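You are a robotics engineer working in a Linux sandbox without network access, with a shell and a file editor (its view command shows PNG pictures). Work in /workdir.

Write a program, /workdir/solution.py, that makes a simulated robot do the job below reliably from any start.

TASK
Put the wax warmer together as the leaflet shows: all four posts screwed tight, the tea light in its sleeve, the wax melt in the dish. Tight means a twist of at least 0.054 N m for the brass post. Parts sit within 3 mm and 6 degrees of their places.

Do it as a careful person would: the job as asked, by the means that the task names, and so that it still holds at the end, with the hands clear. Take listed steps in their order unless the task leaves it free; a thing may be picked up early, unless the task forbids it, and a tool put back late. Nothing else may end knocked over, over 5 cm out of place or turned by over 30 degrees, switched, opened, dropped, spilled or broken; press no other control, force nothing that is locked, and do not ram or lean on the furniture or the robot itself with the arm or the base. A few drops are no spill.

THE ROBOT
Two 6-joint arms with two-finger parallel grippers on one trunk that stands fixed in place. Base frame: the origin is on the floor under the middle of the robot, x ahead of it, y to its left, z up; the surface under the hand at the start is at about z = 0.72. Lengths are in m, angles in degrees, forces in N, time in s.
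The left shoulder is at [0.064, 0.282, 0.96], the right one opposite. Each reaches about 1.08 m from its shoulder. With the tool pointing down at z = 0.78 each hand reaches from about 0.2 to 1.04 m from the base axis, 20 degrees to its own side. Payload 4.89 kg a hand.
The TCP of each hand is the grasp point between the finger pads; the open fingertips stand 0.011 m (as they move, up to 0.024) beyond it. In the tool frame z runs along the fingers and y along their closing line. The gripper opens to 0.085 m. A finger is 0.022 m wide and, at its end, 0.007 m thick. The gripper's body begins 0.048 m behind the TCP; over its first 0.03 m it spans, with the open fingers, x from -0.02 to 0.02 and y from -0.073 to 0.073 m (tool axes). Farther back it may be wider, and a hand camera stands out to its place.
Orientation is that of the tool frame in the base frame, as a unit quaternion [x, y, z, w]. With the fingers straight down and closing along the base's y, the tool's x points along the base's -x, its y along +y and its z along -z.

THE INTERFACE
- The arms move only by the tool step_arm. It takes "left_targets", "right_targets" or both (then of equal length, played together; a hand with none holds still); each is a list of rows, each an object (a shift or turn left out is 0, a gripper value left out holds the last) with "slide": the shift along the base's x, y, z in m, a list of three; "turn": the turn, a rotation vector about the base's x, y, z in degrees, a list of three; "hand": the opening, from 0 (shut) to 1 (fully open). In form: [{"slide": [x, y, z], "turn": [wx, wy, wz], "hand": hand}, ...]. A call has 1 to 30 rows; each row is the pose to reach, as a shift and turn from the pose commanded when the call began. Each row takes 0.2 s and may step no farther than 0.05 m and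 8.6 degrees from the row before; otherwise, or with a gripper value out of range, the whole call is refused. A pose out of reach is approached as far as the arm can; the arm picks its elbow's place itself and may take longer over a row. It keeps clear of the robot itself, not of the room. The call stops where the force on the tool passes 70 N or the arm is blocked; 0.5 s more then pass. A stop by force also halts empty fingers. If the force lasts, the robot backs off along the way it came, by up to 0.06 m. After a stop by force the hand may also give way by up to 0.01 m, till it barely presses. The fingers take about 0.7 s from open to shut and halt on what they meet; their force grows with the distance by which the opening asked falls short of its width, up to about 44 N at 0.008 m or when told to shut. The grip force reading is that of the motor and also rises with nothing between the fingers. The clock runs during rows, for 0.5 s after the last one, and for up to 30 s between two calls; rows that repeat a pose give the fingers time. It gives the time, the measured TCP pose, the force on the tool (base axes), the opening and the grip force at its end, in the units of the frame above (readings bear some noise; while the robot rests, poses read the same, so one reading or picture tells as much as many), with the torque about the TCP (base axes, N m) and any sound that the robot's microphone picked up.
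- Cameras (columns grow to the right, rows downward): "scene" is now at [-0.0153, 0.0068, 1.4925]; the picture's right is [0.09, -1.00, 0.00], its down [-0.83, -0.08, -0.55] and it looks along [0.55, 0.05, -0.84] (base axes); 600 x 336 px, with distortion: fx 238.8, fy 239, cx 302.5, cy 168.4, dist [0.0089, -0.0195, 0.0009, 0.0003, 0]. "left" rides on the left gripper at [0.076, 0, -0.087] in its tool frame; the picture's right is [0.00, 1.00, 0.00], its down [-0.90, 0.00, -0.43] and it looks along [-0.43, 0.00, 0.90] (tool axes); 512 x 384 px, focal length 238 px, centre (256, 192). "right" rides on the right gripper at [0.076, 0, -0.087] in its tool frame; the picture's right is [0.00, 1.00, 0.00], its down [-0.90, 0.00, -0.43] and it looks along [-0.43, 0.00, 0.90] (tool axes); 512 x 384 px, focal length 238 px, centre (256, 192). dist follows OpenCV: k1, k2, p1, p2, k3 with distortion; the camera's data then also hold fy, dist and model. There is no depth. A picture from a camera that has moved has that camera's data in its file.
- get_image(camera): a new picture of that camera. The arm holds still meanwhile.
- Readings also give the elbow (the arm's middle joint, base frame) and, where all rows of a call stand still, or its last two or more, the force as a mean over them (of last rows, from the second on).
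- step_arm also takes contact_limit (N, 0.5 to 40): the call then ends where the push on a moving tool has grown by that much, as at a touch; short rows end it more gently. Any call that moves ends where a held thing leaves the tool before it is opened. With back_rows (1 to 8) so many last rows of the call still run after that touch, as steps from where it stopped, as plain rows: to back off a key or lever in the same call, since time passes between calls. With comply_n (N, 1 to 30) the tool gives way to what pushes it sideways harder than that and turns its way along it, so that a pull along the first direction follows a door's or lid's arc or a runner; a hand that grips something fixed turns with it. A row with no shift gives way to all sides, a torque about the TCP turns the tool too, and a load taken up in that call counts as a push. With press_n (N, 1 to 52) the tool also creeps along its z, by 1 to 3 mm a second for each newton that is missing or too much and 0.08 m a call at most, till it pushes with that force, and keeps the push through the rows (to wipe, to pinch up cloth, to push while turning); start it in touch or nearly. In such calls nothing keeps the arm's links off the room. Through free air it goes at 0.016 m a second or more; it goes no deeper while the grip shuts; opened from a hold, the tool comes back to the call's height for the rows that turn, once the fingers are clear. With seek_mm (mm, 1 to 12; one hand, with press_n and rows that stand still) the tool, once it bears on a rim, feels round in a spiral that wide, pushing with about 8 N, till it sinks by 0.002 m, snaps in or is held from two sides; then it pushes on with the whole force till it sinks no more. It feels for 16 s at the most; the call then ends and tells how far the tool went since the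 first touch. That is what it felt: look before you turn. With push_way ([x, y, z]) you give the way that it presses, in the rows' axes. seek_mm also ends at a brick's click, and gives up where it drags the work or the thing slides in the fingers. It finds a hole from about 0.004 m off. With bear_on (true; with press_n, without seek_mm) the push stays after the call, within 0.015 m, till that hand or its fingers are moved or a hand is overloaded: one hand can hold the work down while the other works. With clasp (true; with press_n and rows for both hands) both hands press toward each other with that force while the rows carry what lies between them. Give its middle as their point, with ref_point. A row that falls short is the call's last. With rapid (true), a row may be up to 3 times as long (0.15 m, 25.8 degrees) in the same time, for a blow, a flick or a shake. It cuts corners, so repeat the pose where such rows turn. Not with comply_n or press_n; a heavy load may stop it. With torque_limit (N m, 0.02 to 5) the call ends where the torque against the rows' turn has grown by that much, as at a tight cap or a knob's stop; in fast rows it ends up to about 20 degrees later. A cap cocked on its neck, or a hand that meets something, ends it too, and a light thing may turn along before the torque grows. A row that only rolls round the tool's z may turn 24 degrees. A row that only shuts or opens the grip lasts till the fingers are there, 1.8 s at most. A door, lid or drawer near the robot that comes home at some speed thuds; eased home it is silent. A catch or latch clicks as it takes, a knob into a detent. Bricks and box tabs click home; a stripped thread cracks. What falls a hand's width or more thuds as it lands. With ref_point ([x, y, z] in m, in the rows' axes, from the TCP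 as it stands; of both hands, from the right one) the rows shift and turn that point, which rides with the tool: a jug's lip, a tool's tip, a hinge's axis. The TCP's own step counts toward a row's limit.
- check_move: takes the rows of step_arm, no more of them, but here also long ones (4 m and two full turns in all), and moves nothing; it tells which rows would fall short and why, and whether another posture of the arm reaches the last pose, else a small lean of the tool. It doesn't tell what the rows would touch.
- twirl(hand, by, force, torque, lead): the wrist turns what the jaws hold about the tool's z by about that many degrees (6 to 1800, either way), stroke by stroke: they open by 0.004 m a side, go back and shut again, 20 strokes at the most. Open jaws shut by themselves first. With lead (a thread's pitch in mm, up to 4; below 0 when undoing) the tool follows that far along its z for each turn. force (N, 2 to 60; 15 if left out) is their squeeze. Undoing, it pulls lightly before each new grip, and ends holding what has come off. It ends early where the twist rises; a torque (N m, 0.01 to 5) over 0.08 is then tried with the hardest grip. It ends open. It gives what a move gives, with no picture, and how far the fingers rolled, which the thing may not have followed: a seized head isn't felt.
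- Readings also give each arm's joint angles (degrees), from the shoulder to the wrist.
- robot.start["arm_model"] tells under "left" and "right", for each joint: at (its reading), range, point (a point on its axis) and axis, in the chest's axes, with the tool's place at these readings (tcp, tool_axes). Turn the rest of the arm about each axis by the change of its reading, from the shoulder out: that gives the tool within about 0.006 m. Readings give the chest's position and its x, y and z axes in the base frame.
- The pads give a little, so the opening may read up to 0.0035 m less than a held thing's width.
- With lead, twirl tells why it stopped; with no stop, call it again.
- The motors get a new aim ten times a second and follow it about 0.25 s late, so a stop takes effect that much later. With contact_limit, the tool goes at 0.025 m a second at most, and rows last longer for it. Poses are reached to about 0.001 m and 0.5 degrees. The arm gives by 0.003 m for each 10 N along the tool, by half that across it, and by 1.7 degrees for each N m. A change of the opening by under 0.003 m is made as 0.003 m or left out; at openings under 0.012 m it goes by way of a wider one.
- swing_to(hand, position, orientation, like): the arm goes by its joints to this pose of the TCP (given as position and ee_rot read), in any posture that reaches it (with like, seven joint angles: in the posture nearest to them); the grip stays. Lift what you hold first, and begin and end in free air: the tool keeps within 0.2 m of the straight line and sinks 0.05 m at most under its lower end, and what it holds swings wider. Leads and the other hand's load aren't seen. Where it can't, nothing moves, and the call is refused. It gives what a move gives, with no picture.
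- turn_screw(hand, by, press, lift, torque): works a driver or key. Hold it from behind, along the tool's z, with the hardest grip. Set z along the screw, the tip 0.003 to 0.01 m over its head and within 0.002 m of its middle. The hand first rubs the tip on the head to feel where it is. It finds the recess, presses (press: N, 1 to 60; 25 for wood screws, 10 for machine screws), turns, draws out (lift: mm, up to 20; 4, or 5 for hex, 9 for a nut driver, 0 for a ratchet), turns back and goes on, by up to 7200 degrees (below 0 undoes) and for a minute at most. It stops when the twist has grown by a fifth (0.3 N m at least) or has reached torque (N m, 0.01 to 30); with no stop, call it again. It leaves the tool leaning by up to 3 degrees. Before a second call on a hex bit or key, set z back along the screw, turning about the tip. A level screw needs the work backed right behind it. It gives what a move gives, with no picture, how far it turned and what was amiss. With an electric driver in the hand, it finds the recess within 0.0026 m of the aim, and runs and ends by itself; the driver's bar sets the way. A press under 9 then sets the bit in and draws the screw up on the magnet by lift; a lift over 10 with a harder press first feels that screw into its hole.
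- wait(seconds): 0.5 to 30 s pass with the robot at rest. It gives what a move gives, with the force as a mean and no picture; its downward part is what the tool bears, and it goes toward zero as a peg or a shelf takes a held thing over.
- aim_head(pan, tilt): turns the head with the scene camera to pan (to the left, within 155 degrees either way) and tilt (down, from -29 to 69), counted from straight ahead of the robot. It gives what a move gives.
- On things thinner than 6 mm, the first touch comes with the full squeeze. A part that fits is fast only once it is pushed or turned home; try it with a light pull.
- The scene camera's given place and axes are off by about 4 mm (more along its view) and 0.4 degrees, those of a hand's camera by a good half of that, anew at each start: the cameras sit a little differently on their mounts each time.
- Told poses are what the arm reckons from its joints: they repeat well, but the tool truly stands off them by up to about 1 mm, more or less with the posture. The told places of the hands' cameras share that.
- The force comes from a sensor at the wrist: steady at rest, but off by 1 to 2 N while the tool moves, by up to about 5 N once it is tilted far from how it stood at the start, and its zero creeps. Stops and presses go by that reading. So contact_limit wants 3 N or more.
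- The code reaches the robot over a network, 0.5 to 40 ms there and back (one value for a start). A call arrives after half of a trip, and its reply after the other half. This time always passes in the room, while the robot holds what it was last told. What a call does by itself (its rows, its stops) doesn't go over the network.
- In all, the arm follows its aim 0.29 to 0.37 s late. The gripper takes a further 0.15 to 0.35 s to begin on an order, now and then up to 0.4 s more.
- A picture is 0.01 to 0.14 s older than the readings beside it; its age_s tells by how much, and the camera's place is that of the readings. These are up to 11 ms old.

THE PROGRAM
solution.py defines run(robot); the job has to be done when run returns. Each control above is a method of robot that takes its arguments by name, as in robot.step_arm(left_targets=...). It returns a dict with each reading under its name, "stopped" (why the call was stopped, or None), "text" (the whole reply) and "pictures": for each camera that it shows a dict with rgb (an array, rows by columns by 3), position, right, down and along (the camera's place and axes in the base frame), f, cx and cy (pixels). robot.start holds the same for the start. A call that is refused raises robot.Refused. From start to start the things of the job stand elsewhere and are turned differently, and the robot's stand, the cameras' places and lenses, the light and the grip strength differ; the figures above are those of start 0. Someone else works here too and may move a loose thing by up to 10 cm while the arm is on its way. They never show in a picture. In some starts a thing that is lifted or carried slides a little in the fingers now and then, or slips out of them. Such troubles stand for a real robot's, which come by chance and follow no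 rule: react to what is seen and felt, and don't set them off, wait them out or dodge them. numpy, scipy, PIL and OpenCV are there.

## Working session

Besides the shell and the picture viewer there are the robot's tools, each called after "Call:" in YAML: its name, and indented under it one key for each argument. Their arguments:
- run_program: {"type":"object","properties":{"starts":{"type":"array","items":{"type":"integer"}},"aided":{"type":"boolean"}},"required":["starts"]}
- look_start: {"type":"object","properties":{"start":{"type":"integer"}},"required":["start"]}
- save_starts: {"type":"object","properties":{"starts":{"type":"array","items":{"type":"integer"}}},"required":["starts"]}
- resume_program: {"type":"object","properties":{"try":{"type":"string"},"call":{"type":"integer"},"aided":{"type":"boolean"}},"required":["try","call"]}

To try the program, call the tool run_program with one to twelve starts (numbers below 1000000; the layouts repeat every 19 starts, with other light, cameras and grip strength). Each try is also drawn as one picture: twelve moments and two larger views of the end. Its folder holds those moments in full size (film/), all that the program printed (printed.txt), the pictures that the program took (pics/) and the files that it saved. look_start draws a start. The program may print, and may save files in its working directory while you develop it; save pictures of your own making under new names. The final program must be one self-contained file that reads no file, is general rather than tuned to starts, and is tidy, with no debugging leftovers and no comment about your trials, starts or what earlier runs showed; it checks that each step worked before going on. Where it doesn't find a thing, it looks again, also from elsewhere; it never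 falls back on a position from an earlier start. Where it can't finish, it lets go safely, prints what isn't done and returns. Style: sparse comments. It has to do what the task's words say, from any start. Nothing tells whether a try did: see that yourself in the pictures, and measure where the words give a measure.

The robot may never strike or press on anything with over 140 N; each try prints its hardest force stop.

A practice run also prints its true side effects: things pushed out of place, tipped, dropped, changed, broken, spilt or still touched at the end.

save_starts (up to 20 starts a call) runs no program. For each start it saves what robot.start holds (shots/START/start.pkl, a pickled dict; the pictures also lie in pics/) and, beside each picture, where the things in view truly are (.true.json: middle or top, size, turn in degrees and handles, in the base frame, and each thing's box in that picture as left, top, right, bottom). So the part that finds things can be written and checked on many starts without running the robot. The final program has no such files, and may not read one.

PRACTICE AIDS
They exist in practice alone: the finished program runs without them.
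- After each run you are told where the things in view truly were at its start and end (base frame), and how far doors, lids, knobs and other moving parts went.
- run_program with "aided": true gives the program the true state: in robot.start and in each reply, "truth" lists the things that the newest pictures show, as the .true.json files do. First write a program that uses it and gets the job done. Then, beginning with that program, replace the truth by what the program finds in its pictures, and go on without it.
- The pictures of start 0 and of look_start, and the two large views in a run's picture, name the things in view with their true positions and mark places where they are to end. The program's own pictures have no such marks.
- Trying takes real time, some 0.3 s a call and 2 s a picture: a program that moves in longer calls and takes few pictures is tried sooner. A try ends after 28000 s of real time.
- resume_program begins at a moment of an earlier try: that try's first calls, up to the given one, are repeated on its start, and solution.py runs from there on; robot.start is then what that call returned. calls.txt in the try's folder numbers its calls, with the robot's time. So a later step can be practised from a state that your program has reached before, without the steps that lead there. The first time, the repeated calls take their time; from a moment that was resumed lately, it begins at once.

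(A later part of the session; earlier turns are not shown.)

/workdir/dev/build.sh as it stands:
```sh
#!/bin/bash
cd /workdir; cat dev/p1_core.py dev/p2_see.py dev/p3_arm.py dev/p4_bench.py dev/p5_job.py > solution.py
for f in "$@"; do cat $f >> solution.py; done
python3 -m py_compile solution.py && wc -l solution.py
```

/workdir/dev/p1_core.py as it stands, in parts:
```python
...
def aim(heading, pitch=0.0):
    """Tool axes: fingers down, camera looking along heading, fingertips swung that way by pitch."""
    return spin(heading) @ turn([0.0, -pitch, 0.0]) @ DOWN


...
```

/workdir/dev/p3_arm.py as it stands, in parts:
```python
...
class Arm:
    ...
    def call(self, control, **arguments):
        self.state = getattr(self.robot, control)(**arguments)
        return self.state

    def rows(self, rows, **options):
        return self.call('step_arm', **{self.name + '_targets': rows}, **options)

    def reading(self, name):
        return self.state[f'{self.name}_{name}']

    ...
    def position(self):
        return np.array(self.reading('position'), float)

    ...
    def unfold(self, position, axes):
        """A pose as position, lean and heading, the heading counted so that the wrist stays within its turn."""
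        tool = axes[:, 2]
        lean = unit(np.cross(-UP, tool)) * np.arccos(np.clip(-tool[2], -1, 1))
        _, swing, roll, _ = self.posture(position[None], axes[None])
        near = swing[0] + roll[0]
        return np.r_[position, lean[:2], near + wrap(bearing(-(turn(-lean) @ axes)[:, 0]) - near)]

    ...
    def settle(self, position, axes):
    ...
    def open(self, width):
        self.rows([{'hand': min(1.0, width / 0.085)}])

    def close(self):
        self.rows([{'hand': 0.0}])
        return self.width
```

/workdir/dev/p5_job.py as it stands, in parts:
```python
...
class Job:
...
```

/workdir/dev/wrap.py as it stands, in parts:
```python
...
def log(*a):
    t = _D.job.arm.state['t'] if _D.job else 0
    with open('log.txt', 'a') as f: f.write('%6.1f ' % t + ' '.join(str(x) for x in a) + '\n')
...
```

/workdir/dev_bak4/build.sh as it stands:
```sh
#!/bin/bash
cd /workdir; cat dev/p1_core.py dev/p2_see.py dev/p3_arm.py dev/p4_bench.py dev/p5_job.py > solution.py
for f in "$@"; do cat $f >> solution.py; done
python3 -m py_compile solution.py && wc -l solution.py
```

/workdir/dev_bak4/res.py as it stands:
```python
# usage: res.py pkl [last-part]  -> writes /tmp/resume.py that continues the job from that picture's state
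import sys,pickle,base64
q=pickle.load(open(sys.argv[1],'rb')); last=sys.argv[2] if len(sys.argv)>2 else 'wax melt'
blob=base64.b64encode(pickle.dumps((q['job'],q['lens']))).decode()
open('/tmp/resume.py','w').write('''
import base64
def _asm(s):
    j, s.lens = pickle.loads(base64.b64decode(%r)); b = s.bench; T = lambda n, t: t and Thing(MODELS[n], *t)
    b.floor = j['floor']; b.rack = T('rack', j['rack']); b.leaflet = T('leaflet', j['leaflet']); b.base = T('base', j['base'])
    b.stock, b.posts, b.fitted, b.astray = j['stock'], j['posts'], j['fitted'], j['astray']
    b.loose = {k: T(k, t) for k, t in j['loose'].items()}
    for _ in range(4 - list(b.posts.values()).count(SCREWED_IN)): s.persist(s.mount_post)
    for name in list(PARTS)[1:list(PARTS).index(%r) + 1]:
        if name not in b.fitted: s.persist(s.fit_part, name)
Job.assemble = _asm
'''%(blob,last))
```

```bash
cd /workdir; python3 dev/ev.py runs/036_*
```

```text
== runs/036_start20
 P090 ~-4 P092
  309 DROP post 0.56 {None} {None} {3 s0.28 z796 t129/93 e13.8} {None} {None} <420 the post is not to be seen.> {None} {None} {3 s0.30 z794 t132/93 e12.3} {None} {None} {None} <554 the post is not to be seen.> {None} {None} {3 s0.22 z741 t50/93 e10.1} {None} {None} <665 the post is not to be seen.> {None} {None} {3 s0.21 z740 t56/93 e11.2} {None} {None} <778 the post is not to be seen.> {None} {None} {3 s0.27 z790 t126/93 e13.9} {None} {None} <885 the post is not to be seen.> {None} {None} {3 s0.27 z739 t58/93 e9.5} {None} {None} <994 the post is not to be seen.> {None} {None} {3 s0.22 z739 t41/93 e10.1} {None} {None} <1105 the post is not to be seen.> {None} {None} {3 s0.29 z738 t46/93 e13.3} {None} {None} <1218 the post is not to be seen.> {None} {None} {3 s0.20 z742 t43/93 e11.5} {None} {None} <1330 the post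 is not to be seen.> {None} {None} {3 s0.28 z737 t52/93 e13.9} {None} {None} <1443 the post is not to be seen.> {None} {None} {3 s0.33 z796 t122/93 e11.0} {None} {None} <1558 the post is not to be seen.> {None} {None} {3 s0.24 z794 t122/93 e11.6} {None} {None} <1676 the post is not to be seen.> {None} {None} {3 s0.20 z741 t47/93 e11.0} {None} {None} <1785 the post is not to be seen.> <1785 Gave up (too many tries). Not done: 2 of the posts, tea ligh>
== runs/036_start21
 <213 STOP stopped in row 15 (right hand): the held thing left the tool; the com> <235 the fingers did not close on the post.> P068 P087 P103 P093 OK:tea,1.2
  763 DROP sleeve 0.29 <763 heard: thud> {3 s0.73 z747 t90/90 e0.8} {3 s0.80 z747 t90/90 e0.8} DOWN {3 s0.86 z720 t0/0 e0.9} OK:sleeve,0.5 OK:top,0.7
  1024 DROP dish 0.25 <1024 heard: thud> {3 s0.95 z719 t0/0 e1.4} OK:dish,0.7 OK:wax,0.5 <1166 The wax warmer is assembled.>
== runs/036_start22
 <58 STOP stopped in row 5 (right hand): the held thing left the tool; the comm> <59 the post has left the fingers.> {3 s0.66 z723 t3/4 e0.5}
  107 DROP post 1.00 {3 s0.59 z725 t90/90 e1.2} {3 s0.50 z725 t90/90 e1.1} P090 P088
  412 DROP post 0.89 {None} {None} {3 s0.46 z725 t90/90 e0.7} <508 STOP stopped in row 27 (right hand): the held thing left the tool; the com> <514 stopped in row 27 (right hand): the held thing left the tool> {3 s0.59 z725 t90/90 e0.8} P095 P095
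  799 DROP tea light 0.78 <799 heard: thud> OK:tea,1.7 DOWN {3 s0.81 z719 t0/0 e0.9}
  909 DROP sleeve 0.59 <910 heard: crash> {3 s0.26 z732 t7/102 e60759.9} {None} {3 s0.27 z762 t20/102 e60788.5} {None} {3 s0.22 z736 t12/102 e60764.0} <1027 the sleeve is not to be seen.> {None} {None} {None} {3 s0.25 z734 t21/102 e60760.5} <1128 the sleeve is not to be seen.> {None} {None} {None} {3 s0.25 z734 t22/102 e60760.2} <1229 the sleeve is not to be seen.> {None} {3 s0.26 z761 t20/102 e60788.2} {3 s0.22 z758 t14/102 e60785.6} {3 s0.25 z734 t12/102 e60762.3} <1330 the sleeve is not to be seen.> {None} {None} {None} {3 s0.27 z733 t19/102 e60760.0} <1433 the sleeve is not to be seen.> {None} {None} {None} {3 s0.26 z733 t21/102 e60760.3} <1531 the sleeve is not to be seen.> {None} {None} {None} {3 s0.25 z734 t22/102 e60760.5} <1631 the sleeve is not to be seen.> {None} {None} {None} {3 s0.24 z734 t22/102 e60760.7} <1731 the sleeve is not to be seen.> {None} {None} {None} {3 s0.25 z734 t22/102 e60760.3} <1831 the sleeve is 
== runs/036_start23

  72 DROP post 0.71 {3 s0.80 z719 t0/0 e0.3} P097 P090 P103 P087
  601 DROP tea light 0.00 {3 s0.78 z720 t0/0 e0.2} OK:tea,1.3
  709 DROP sleeve 0.05 {3 s0.92 z719 t0/0 e0.4} OK:sleeve,0.6
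  822 DROP top ring 0.69 {3 s0.80 z822 t0/0 e0.8} OK:top,0.9 <941 STOP stopped in row 6 (right hand): the held thing left the tool; the comm> <943 the dish has left the fingers.> {3 s1.01 z719 t0/0 e0.6}
  995 DROP dish 0.88 OK:dish,0.6
  1045 DROP wax melt 0.90 OK:wax,0.9 <1069 The wax warmer is assembled.>
== runs/036_start24
 ~-0 P088 ~-4 P087 P105 P092
  565 DROP tea light 0.02 {3 s0.85 z720 t0/0 e0.8} OK:tea,1.0
  677 DROP sleeve 0.14 <677 heard: thud> {3 s0.89 z720 t0/0 e0.6} OK:sleeve,0.6
  794 DROP top ring 0.03 {3 s0.94 z719 t0/0 e1.2} OK:top,0.6
  909 DROP dish 0.81 OK:dish,0.2 OK:wax,0.7 <989 The wax warmer is assembled.>
== runs/036_start25

  63 DROP post 0.31 {3 s0.69 z719 t65/66 e1.3} P102 ~-3 P087 P087 P100
  598 DROP tea light 0.58 <598 heard: thud> {3 s0.86 z719 t0/0 e0.4} OK:tea,0.6 OK:sleeve,0.3 <767 the fingers did not close on the top ring.> {3 s0.90 z719 t0/0 e0.4} {3 s0.93 z719 t0/0 e0.3}
  856 DROP top ring 0.72 {3 s0.80 z822 t0/0 e0.7} OK:top,0.5 OK:dish,0.2 OK:wax,0.1 <1073 The wax warmer is assembled.>
== runs/036_start26
 P090
  186 DROP post 0.98 {3 s0.58 z725 t90/90 e0.6} {3 s0.45 z731 t97/90 e7.2} <250 the fingers did not close on the post.> {3 s0.53 z725 t90/90 e0.4} P103
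  421 DROP post 0.24 {3 s0.35 z725 t90/90 e1.9} {3 s0.48 z725 t90/90 e0.7} DOWN {3 s0.57 z725 t90/90 e0.8} P092
  660 DROP post 0.29 {3 s0.21 z726 t11/90 e61.6} {None} {3 s0.12 z719 t0/90 e76.1} {3 s0.52 z725 t90/90 e1.2} P088
  884 DROP tea light 0.84 <884 heard: thud> OK:tea,1.4 OK:sleeve,0.6
  994 DROP top ring 0.10 {3 s0.91 z719 t0/0 e0.4} OK:top,0.5
  1110 DROP dish 0.62 {3 s0.88 z826 t0/0 e0.3} OK:dish,0.4
  1220 DROP wax melt 0.41 <1220 heard: thud> {3 s0.73 z719 t0/0 e0.3} OK:wax,0.5 <1305 The wax warmer is assembled.>
== runs/036_start27
 ~-4 P097 P093 P102 ~-4 P087
  551 DROP tea light 0.69 <551 heard: thud> OK:tea,0.6
  599 DROP sleeve 0.26 <599 heard: thud> {3 s0.90 z718 t0/0 e1.3} OK:sleeve,0.4
  716 DROP top ring 0.59 {3 s0.34 z725 t11/58 e40.5} <763 the top ring is not where it seemed to be.> {3 s0.36 z718 t0/58 e46.8} {3 s0.43 z718 t0/58 e46.9} {3 s0.30 z725 t11/58 e40.0} {3 s0.33 z718 t0/58 e46.8} {3 s0.30 z722 t10/58 e42.9} {3 s0.38 z718 t0/58 e46.9} <915 the top ring is not to be seen.> {3 s0.31 z753 t22/58 e13.7} {3 s0.34 z718 t0/58 e46.9} {3 s0.36 z719 t1/58 e46.1} {3 s0.30 z721 t5/58 e43.7} {3 s0.35 z722 t14/58 e42.9} <1065 the top ring is not to be seen.> {3 s0.31 z752 t21/58 e13.8} {3 s0.29 z762 t10/58 e3.0} {3 s0.42 z718 t0/58 e46.9} {3 s0.29 z761 t22/58 e15.5} {3 s0.32 z722 t13/58 e43.0} <1210 the top ring is not to be seen.> {3 s0.31 z762 t20/58 e6.3} {3 s0.35 z725 t10/58 e39.7} {3 s0.34 z718 t0/58 e46.8} {3 s0.42 z718 t0/58 e46.9} {3 s0.31 z718 t0/58 e46.9} {3 s0.42 z718 t0/58 e46.8} <1400 the top ring is not where it seemed to be.> {3 s0.31 z736 t18/58 e29.4} {3 s0.30 z757 t23/58 e12.9} {3 s0.38 z726 t11/58 e39.6} {3 s0.33 z718 t0/58 e46.9} {3 s0.34 z721 t13/58 e44.1} {3 s0.23 z806 t23/58 e40.0} <1561 the top ring is not to be seen.> {3 s0.35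 z718 t0/58 e46.9} {3 s0.34 z740 t9/58 e25.5} {3 s0.39 z718 t0/58 e46.8} {3 s0.39 z718 t0/58 e46.8} {3 s0.41 z718 t0/58 e46.9} <1731 the arm falls short.> {3 s0.43 z718 t0/58 e46.8} <1778 the top ring is not where it seemed to be.> {3 s0.43 z718 t0/58 
```

```bash
cd /workdir; awk '$1>170 && $1<330' runs/036_start21/log.txt | grep -v "survey\|close_views" | cut -c1-150; grep -n -B6 -m1 "force on the tool passed" runs/036_start27/log.txt | cut -c1-170; awk '$1>300 && $1<380' runs/036_start20/log.txt | grep "pic\|make_out" | cut -c1-100;  awk '$1>715 && $1<770' runs/036_start27/log.txt | grep "pic\|make_out\|best\|sight" | cut -c1-100
```

```text
 170.6    turn 2 -3 False h 5 M 0.07 z 0.8042 [-0.1, -0.9, 3.4]
 171.7    turn 2 -3 False h 2 M 0.1 z 0.8042 [0.5, -1.1, 3.2]
 172.8    turn 2 -3 False h -1 M 0.08 z 0.8039 [0.4, -1.5, 3.5]
 173.9    turn 2 -3 False h -4 M 0.08 z 0.8039 [0.4, -1.4, 3.1]
 175.0    turn 2 -3 False h -8 M 0.08 z 0.8039 [1.5, -1.0, 2.9]
 176.0    turn 2 -3 False h -10 M 0.08 z 0.8038 [2.3, -3.2, 4.1]
 177.1    turn 2 -3 False h -13 M 0.1 z 0.8038 [1.8, -4.9, 3.3]
 178.2    turn 2 -3 False h -16 M 0.11 z 0.8038 [0.4, -4.0, 3.7]
 179.3    turn 2 -3 False h -19 M 0.09 z 0.8037 [1.6, -4.4, 3.8]
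 180.4    turn 2 -3 False h -23 M 0.08 z 0.8038 [-1.3, -5.1, 3.7]
 181.4    turn 2 -3 False h -26 M 0.09 z 0.8038 [-0.2, -4.5, 4.0]
 182.5    turn 2 -3 False h -28 M 0.07 z 0.8037 [0.4, -4.5, 2.9]
 183.6    turn 9 -99.0 True h -39 M -0.08 z 0.8034 [-0.3, 0.4, 0.3]
 184.7    turn 2 -3 False h -41 M 0.08 z 0.8033 [-2.5, -1.3, 6.7]
 185.7    turn 2 -3 False h -45 M 0.07 z 0.8035 [-1.4, -2.1, 5.1]
 186.8    turn 2 -3 False h -47 M 0.09 z 0.8035 [-1.9, -1.5, 4.8]
 187.9    turn 2 -3 False h -50 M 0.1 z 0.8035 [-2.3, -4.3, 5.6]
 189.0    turn 2 -3 False h -53 M 0.09 z 0.8036 [-2.9, -3.0, 3.1]
 190.1    turn 2 -3 False h -56 M 0.07 z 0.8037 [-4.0, -2.9, 3.1]
 191.1    turn 2 -3 False h -59 M 0.05 z 0.8036 [-3.8, -1.1, 5.9]
 192.2    turn 2 -3 False h -62 M 0.04 z 0.8036 [-4.5, -0.5, 5.8]
 193.3    turn 2 -3 False h -66 M 0.03 z 0.8036 [-3.7, -0.7, 2.3]
 194.7    turn 6 -66.0 True h -94 M -0.09 z 0.8034 [-0.2, -1.0, 2.1]
 200.7 close (0.0121, 21.9) 
 201.8    turn 2 -3 False h 187 M 0.05 z 0.8037 [1.5, -0.8, 5.1]
 202.9    turn 2 -3 False h 184 M 0.1 z 0.8037 [-1.5, -0.9, 5.1]
 204.0    turn 2 -3 False h 181 M 0.09 z 0.8037 [-1.0, -0.8, 5.6]
 205.1    turn 2 -3 False h 179 M 0.09 z 0.8037 [-0.1, 0.0, 3.8]
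 206.1    turn 2 -3 False h 176 M 0.09 z 0.8038 [-0.3, -0.6, 3.5]
 207.2    turn 2 -3 False h 173 M 0.06 z 0.8038 [-1.6, -0.1, 3.4]
 208.3    turn 2 -3 False h 169 M 0.08 z 0.8037 [-0.3, -0.6, 3.6]
 209.4    turn 2 -3 False h 166 M 0.07 z 0.8037 [-1.0, 0.1, 4.1]
 210.5    turn 2 -3 False h 163 M 0.02 z 0.8035 [0.3, 1.6, 3.7]
 211.5    turn 2 -3 False h 161 M 0.1 z 0.8034 [-0.7, -0.7, 2.8]
 212.6    turn 2 -3 False h 158 M 0.09 z 0.8034 [-0.9, -1.0, 4.6]
 213.7    turn 2 -3 False h 155 M 0.1 z 0.8034 [-0.5, 0.2, 3.9]
 213.7 STOP stopped in row 15 (right hand): the held thing left the tool; the commanded pose is now the measured one call 127
 217.8    turn 26 -286.0 True h 18 M 0.02 z 0.8019 [0.4, -0.4, 1.7]
 218.9    turn 2 -3 False h 16 M 0.02 z 0.7995 [0.0, -0.3, 0.7]
 220.0    turn 2 -3 False h 13 M 0.03 z 0.7976 [0.4, -1.0, 1.5]
 221.1    turn 2 -3 False h 10 M 0.05 z 0.7974 [0.0, -2.2, 5.0]
 223.3    turn 13 -143.0 True h -42 M -0.01 z 0.7960 [1.1, 0.4, 0.3]
 224.4    turn 2 -3 False h -44 M 0.02 z 0.7947 [1.5, -1.5, 3.6]
 225.4    turn 2 -3 False h -47 M 0.02 z 0.7939 [0.9, -1.3, 1.9]
 226.5    turn 2 -3 False h -50 M 0.08 z 0.7937 [0.8, -4.6, 4.0]
 228.7    turn 7 -77.0 True h -122 M 0.02 z 0.7910 [0.0, -2.0, 0.3]
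 235.3 close (0.0, 17.9) 
 235.3 PRINT Trouble: the fingers did not close on the post. call 138
 247.0 pic 9 set_post_locate call 144
 247.0    truth moved warmer base [0.508, 0.001, 0.733] [0.497, -0.05, 0.733] 40.0 58.0 tilt 0
 260.8 pic 13 inspect_sight_warmer call 151
 260.8 sight base s0.66 [495.6 -50.1 719.7] tilt 0.0 err [-1.4 -0.1 -0.3] true tilt 0 yaw -0 
 260.8 in_seat post s0.72 [535.2 -41.5 732.7] tilt 0.2 err [-0.9 -0.4  0.2] true tilt 0 
 273.2 pic 14 tighten_sight_warmer call 154
 273.2 sight base s0.73 [495.8 -50.3 719.7] tilt 0.0 err [-1.2 -0.3 -0.3] true tilt 0 yaw -0 
 280.1 touch (False, array([-0.2,  0.1,  0.4]), [0.2, -1.0, 1.3], 0.0304) 
 291.2 close (0.0121, 21.9) 
 292.1    turn 14 -322.0 True h 184 M -0.03 z 0.8162 [0.8, -1.3, 0.3]
 293.1    turn 2 -3 False h 183 M 0.08 z 0.8162 [-1.4, -0.9, 4.6]
 294.2    turn 2 -3 False h 180 M 0.08 z 0.8162 [-1.1, -1.7, 5.4]
 295.3    turn 2 -3 False h 177 M 0.1 z 0.8162 [-0.3, -1.5, 5.9]
 296.4    turn 2 -3 False h 173 M 0.1 z 0.8162 [-0.4, -1.5, 2.7]
 297.5    turn 2 -3 False h 170 M 0.1 z 0.8161 [-0.1, -1.5, 2.2]
 298.5    turn 2 -3 False h 167 M 0.09 z 0.8161 [0.0, -0.6, 2.5]
 299.6    turn 2 -3 False h 165 M 0.1 z 0.8161 [2.0, -1.2, 3.2]
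 300.7    turn 2 -3 False h 162 M 0.08 z 0.8160 [-0.3, -2.4, 5.1]
 301.8    turn 2 -3 False h 159 M 0.09 z 0.8160 [-0.5, -2.1, 3.8]
 302.9    turn 2 -3 False h 155 M 0.08 z 0.8159 [-0.2, -2.0, 2.6]
 303.9    turn 2 -3 False h 152 M 0.07 z 0.8157 [-0.1, -1.7, 4.2]
 305.0    turn 2 -3 False h 149 M 0.08 z 0.8157 [0.0, -4.4, 4.8]
 305.0 PRINT Post 1 is tight: 0.068 N m. call 181
 307.8 best room 0.027 tool [-1.  5. -9.] heading 105 
 307.8 plan_grasp post at [-5.7 -5.7 75.8] pitch 30 w 0.028 room 0.027 
 311.0 pic 15 pick_sight_again call 186
 311.0 sight_again post s0.00 [639.1 190.5 723.9] tilt 0.0 err [-0.9 -0.5  0.4] true tilt 0 
 319.1 touch (False, array([-0.3,  0.1, -0.3]), [0.2, -2.6, 0.9], 0.0272) 
 324.2 close (0.0121, 21.2) 
 326.1 pick post 
 326.1 best room 0.041 tool [ 3.  4. -9.] heading 58 
540-1801.9 best room -0.026 tool [  0.   0. -10.] heading -98 
541-1801.9 plan_grasp top ring at [-25.7  25.7  25. ] pitch 0 w 0.040 room -0.026 
542-1801.9 make_room False 
543-1801.9 best room -0.025 tool [  0.   0. -10.] heading -98 
544-1801.9 best room -0.026 tool [  0.   0. -10.] heading -98 
545-1801.9 plan_grasp top ring at [-25.7  25.7  25. ] pitch 0 w 0.040 room -0.026 
546:1801.9 STOP stopped in row 7 (right hand): the force on the tool passed its limit at 70 N (the readings are from after the stop); the commanded pose is now the measur
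 306.4 pick post 
 322.4 pic 13 set_post_locate call 168
 328.5 pic 14 inspect_close_views call 170
 332.4 pic 15 inspect_close_views call 172
 336.3 pic 16 inspect_close_views call 174
 336.3 make_out 3 views None 
 343.2 pic 17 set_post_locate call 176
 347.0 pic 18 set_post_locate call 178
 350.2 pic 19 set_post_locate call 180
 353.9 pic 20 set_post_locate call 182
 362.0 pic 21 inspect_close_views call 184
 365.9 pic 22 inspect_close_views call 186
 369.8 pic 23 inspect_close_views call 188
 369.8 make_out 3 views None 
 728.7 pic 38 fit_part_locate call 407
 733.4 pic 39 inspect_close_views call 409
 737.3 pic 40 inspect_close_views call 411
 741.1 pic 41 inspect_close_views call 413
 741.1 make_out 3 views top ring s0.34 [ 543.9 -175.6  725.1] tilt 11.5 err [-16.7  -1.6 -40.5] true
 756.3 pic 42 fit_part_locate call 415
 759.7 pic 43 fit_part_locate call 417
 759.7 best room -0.016 tool [ -0.   0. -10.] heading 8 
 759.7 best room -0.016 tool [ -0.   0. -10.] heading -82 
 763.8 pic 44 pick_sight_again call 421
 763.8 sight None 
 763.8 sight_again None 
```

```bash
cd /workdir; grep -n "tighten_sight_warmer\|PRINT Post" runs/036_start24/log.txt | head -3; cat > /tmp/exp.py <<'E'

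def _screw2(s, first, last):
    arm = s.arm
    tw = _screw(s, first, last)
    def regrip():
        arm.open(0.022); back = np.degrees(first - arm.unfold(arm.position, arm.axes)[5])
        arm.rows([{'turn': [0, 0, a]} for a in [*np.linspace(0, back, int(back / 23) + 2)[1:], back]]); arm.settle(home, aim(first))
        z = np.mean([arm.call('wait', seconds=0.5)['right_moment'][2] for _ in range(20)]); arm.close(); return z
    home = arm.position
    for press in _PRESS:
        z = regrip(); M = []; F = []
        for k in range(10):
            o = dict(press_n=press, bear_on=True) if press else {}
            arm.rows([{'turn': [0, 0, -2.5]}] * 2, **o); M.append(arm.reading('moment')[2] - z); F.append(arm.reading('ft_force'))
        W = [arm.call('wait', seconds=0.5)['right_moment'][2] - z for _ in range(10)]
        log('EXP', press, 'zero %.3f' % z, np.round(np.array(M) * 1000), 'mean %.3f' % np.mean(M[3:]), 'rest %.3f' % np.mean(W), np.mean(F[3:], 0), 'z %.4f' % arm.position[2])
    raise RuntimeError('end')
_PRESS = (4, 0, 8, 15, 2, 25, 4)
_screw = Job.screw; Job.screw = _screw2
E
f=$(ls runs/036_start24/*tighten_sight_warmer.pkl | head -1); echo $f; python3 dev/res.py $f one; dev/build.sh dev/wrap.py /tmp/resume.py /tmp/exp.py
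```

```text
27:  97.2 pic 8 tighten_sight_warmer call 49
44: 169.3 PRINT Post 1 is tight: 0.088 N m. call 84
59: 216.9 pic 11 tighten_sight_warmer call 113
runs/036_start24/008_tighten_sight_warmer.pkl
1606 solution.py
```

```bash
cd /workdir; ls; wc -l dev/*.py; cat /tmp/exp.py; ls runs | tail -30
```

```text
__pycache__
dev
dev_bak1
dev_bak2
dev_bak3
dev_bak4
pics
runs
shots
solution.py
start0
tab.py
   119 dev/a1.py
   130 dev/a2.py
    53 dev/base0.py
    34 dev/d1.py
    29 dev/drop.py
    29 dev/e1.py
    26 dev/e2.py
    39 dev/e3.py
    18 dev/e4.py
     9 dev/e5.py
    27 dev/e6.py
    15 dev/e7.py
     5 dev/edit.py
    25 dev/ev.py
    20 dev/geo.py
    12 dev/ins.py
    82 dev/lib.py
    26 dev/m1.py
    30 dev/mo.py
    16 dev/mont.py
   131 dev/old_p1.py
   208 dev/old_p2.py
   203 dev/old_p3.py
   157 dev/p1_core.py
   261 dev/p2_see.py
   224 dev/p3_arm.py
   206 dev/p4_bench.py
   635 dev/p5_job.py
     6 dev/park.py
    10 dev/pk.py
    24 dev/res.py
    20 dev/s1.py
    11 dev/slide.py
    19 dev/tw.py
    20 dev/v5.py
    85 dev/wrap.py
  2964 total

def _screw2(s, first, last):
    arm = s.arm
    tw = _screw(s, first, last)
    def regrip():
        arm.open(0.022); back = np.degrees(first - arm.unfold(arm.position, arm.axes)[5])
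        arm.rows([{'turn': [0, 0, a]} for a in [*np.linspace(0, back, int(back / 23) + 2)[1:], back]]); arm.settle(home, aim(first))
        z = np.mean([arm.call('wait', seconds=0.5)['right_moment'][2] for _ in range(20)]); arm.close(); return z
    home = arm.position
    for press in _PRESS:
        z = regrip(); M = []; F = []
        for k in range(10):
            o = dict(press_n=press, bear_on=True) if press else {}
            arm.rows([{'turn': [0, 0, -2.5]}] * 2, **o); M.append(arm.reading('moment')[2] - z); F.append(arm.reading('ft_force'))
        W = [arm.call('wait', seconds=0.5)['right_moment'][2] - z for _ in range(10)]
        log('EXP', press, 'zero %.3f' % z, np.round(np.array(M) * 1000), 'mean %.3f' % np.mean(M[3:]), 'rest %.3f' % np.mean(W), np.mean(F[3:], 0), 'z %.4f' % arm.position[2])
    raise RuntimeError('end')
_PRESS = (4, 0, 8, 15, 2, 25, 4)
_screw = Job.screw; Job.screw = _screw2
026_start49
027_start49
028_start3
029_start49
030_start58
030_start62
030_start63
030_start64
030_start65
030_start66
030_start67
030_start68
030_start71
030_start73
030_start76
030_start79
031_start63
032_start62
033_start62
034_start62
034_start71
035_start71
036_start20
036_start21
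036_start22
036_start23
036_start24
036_start25
036_start26
036_start27
```

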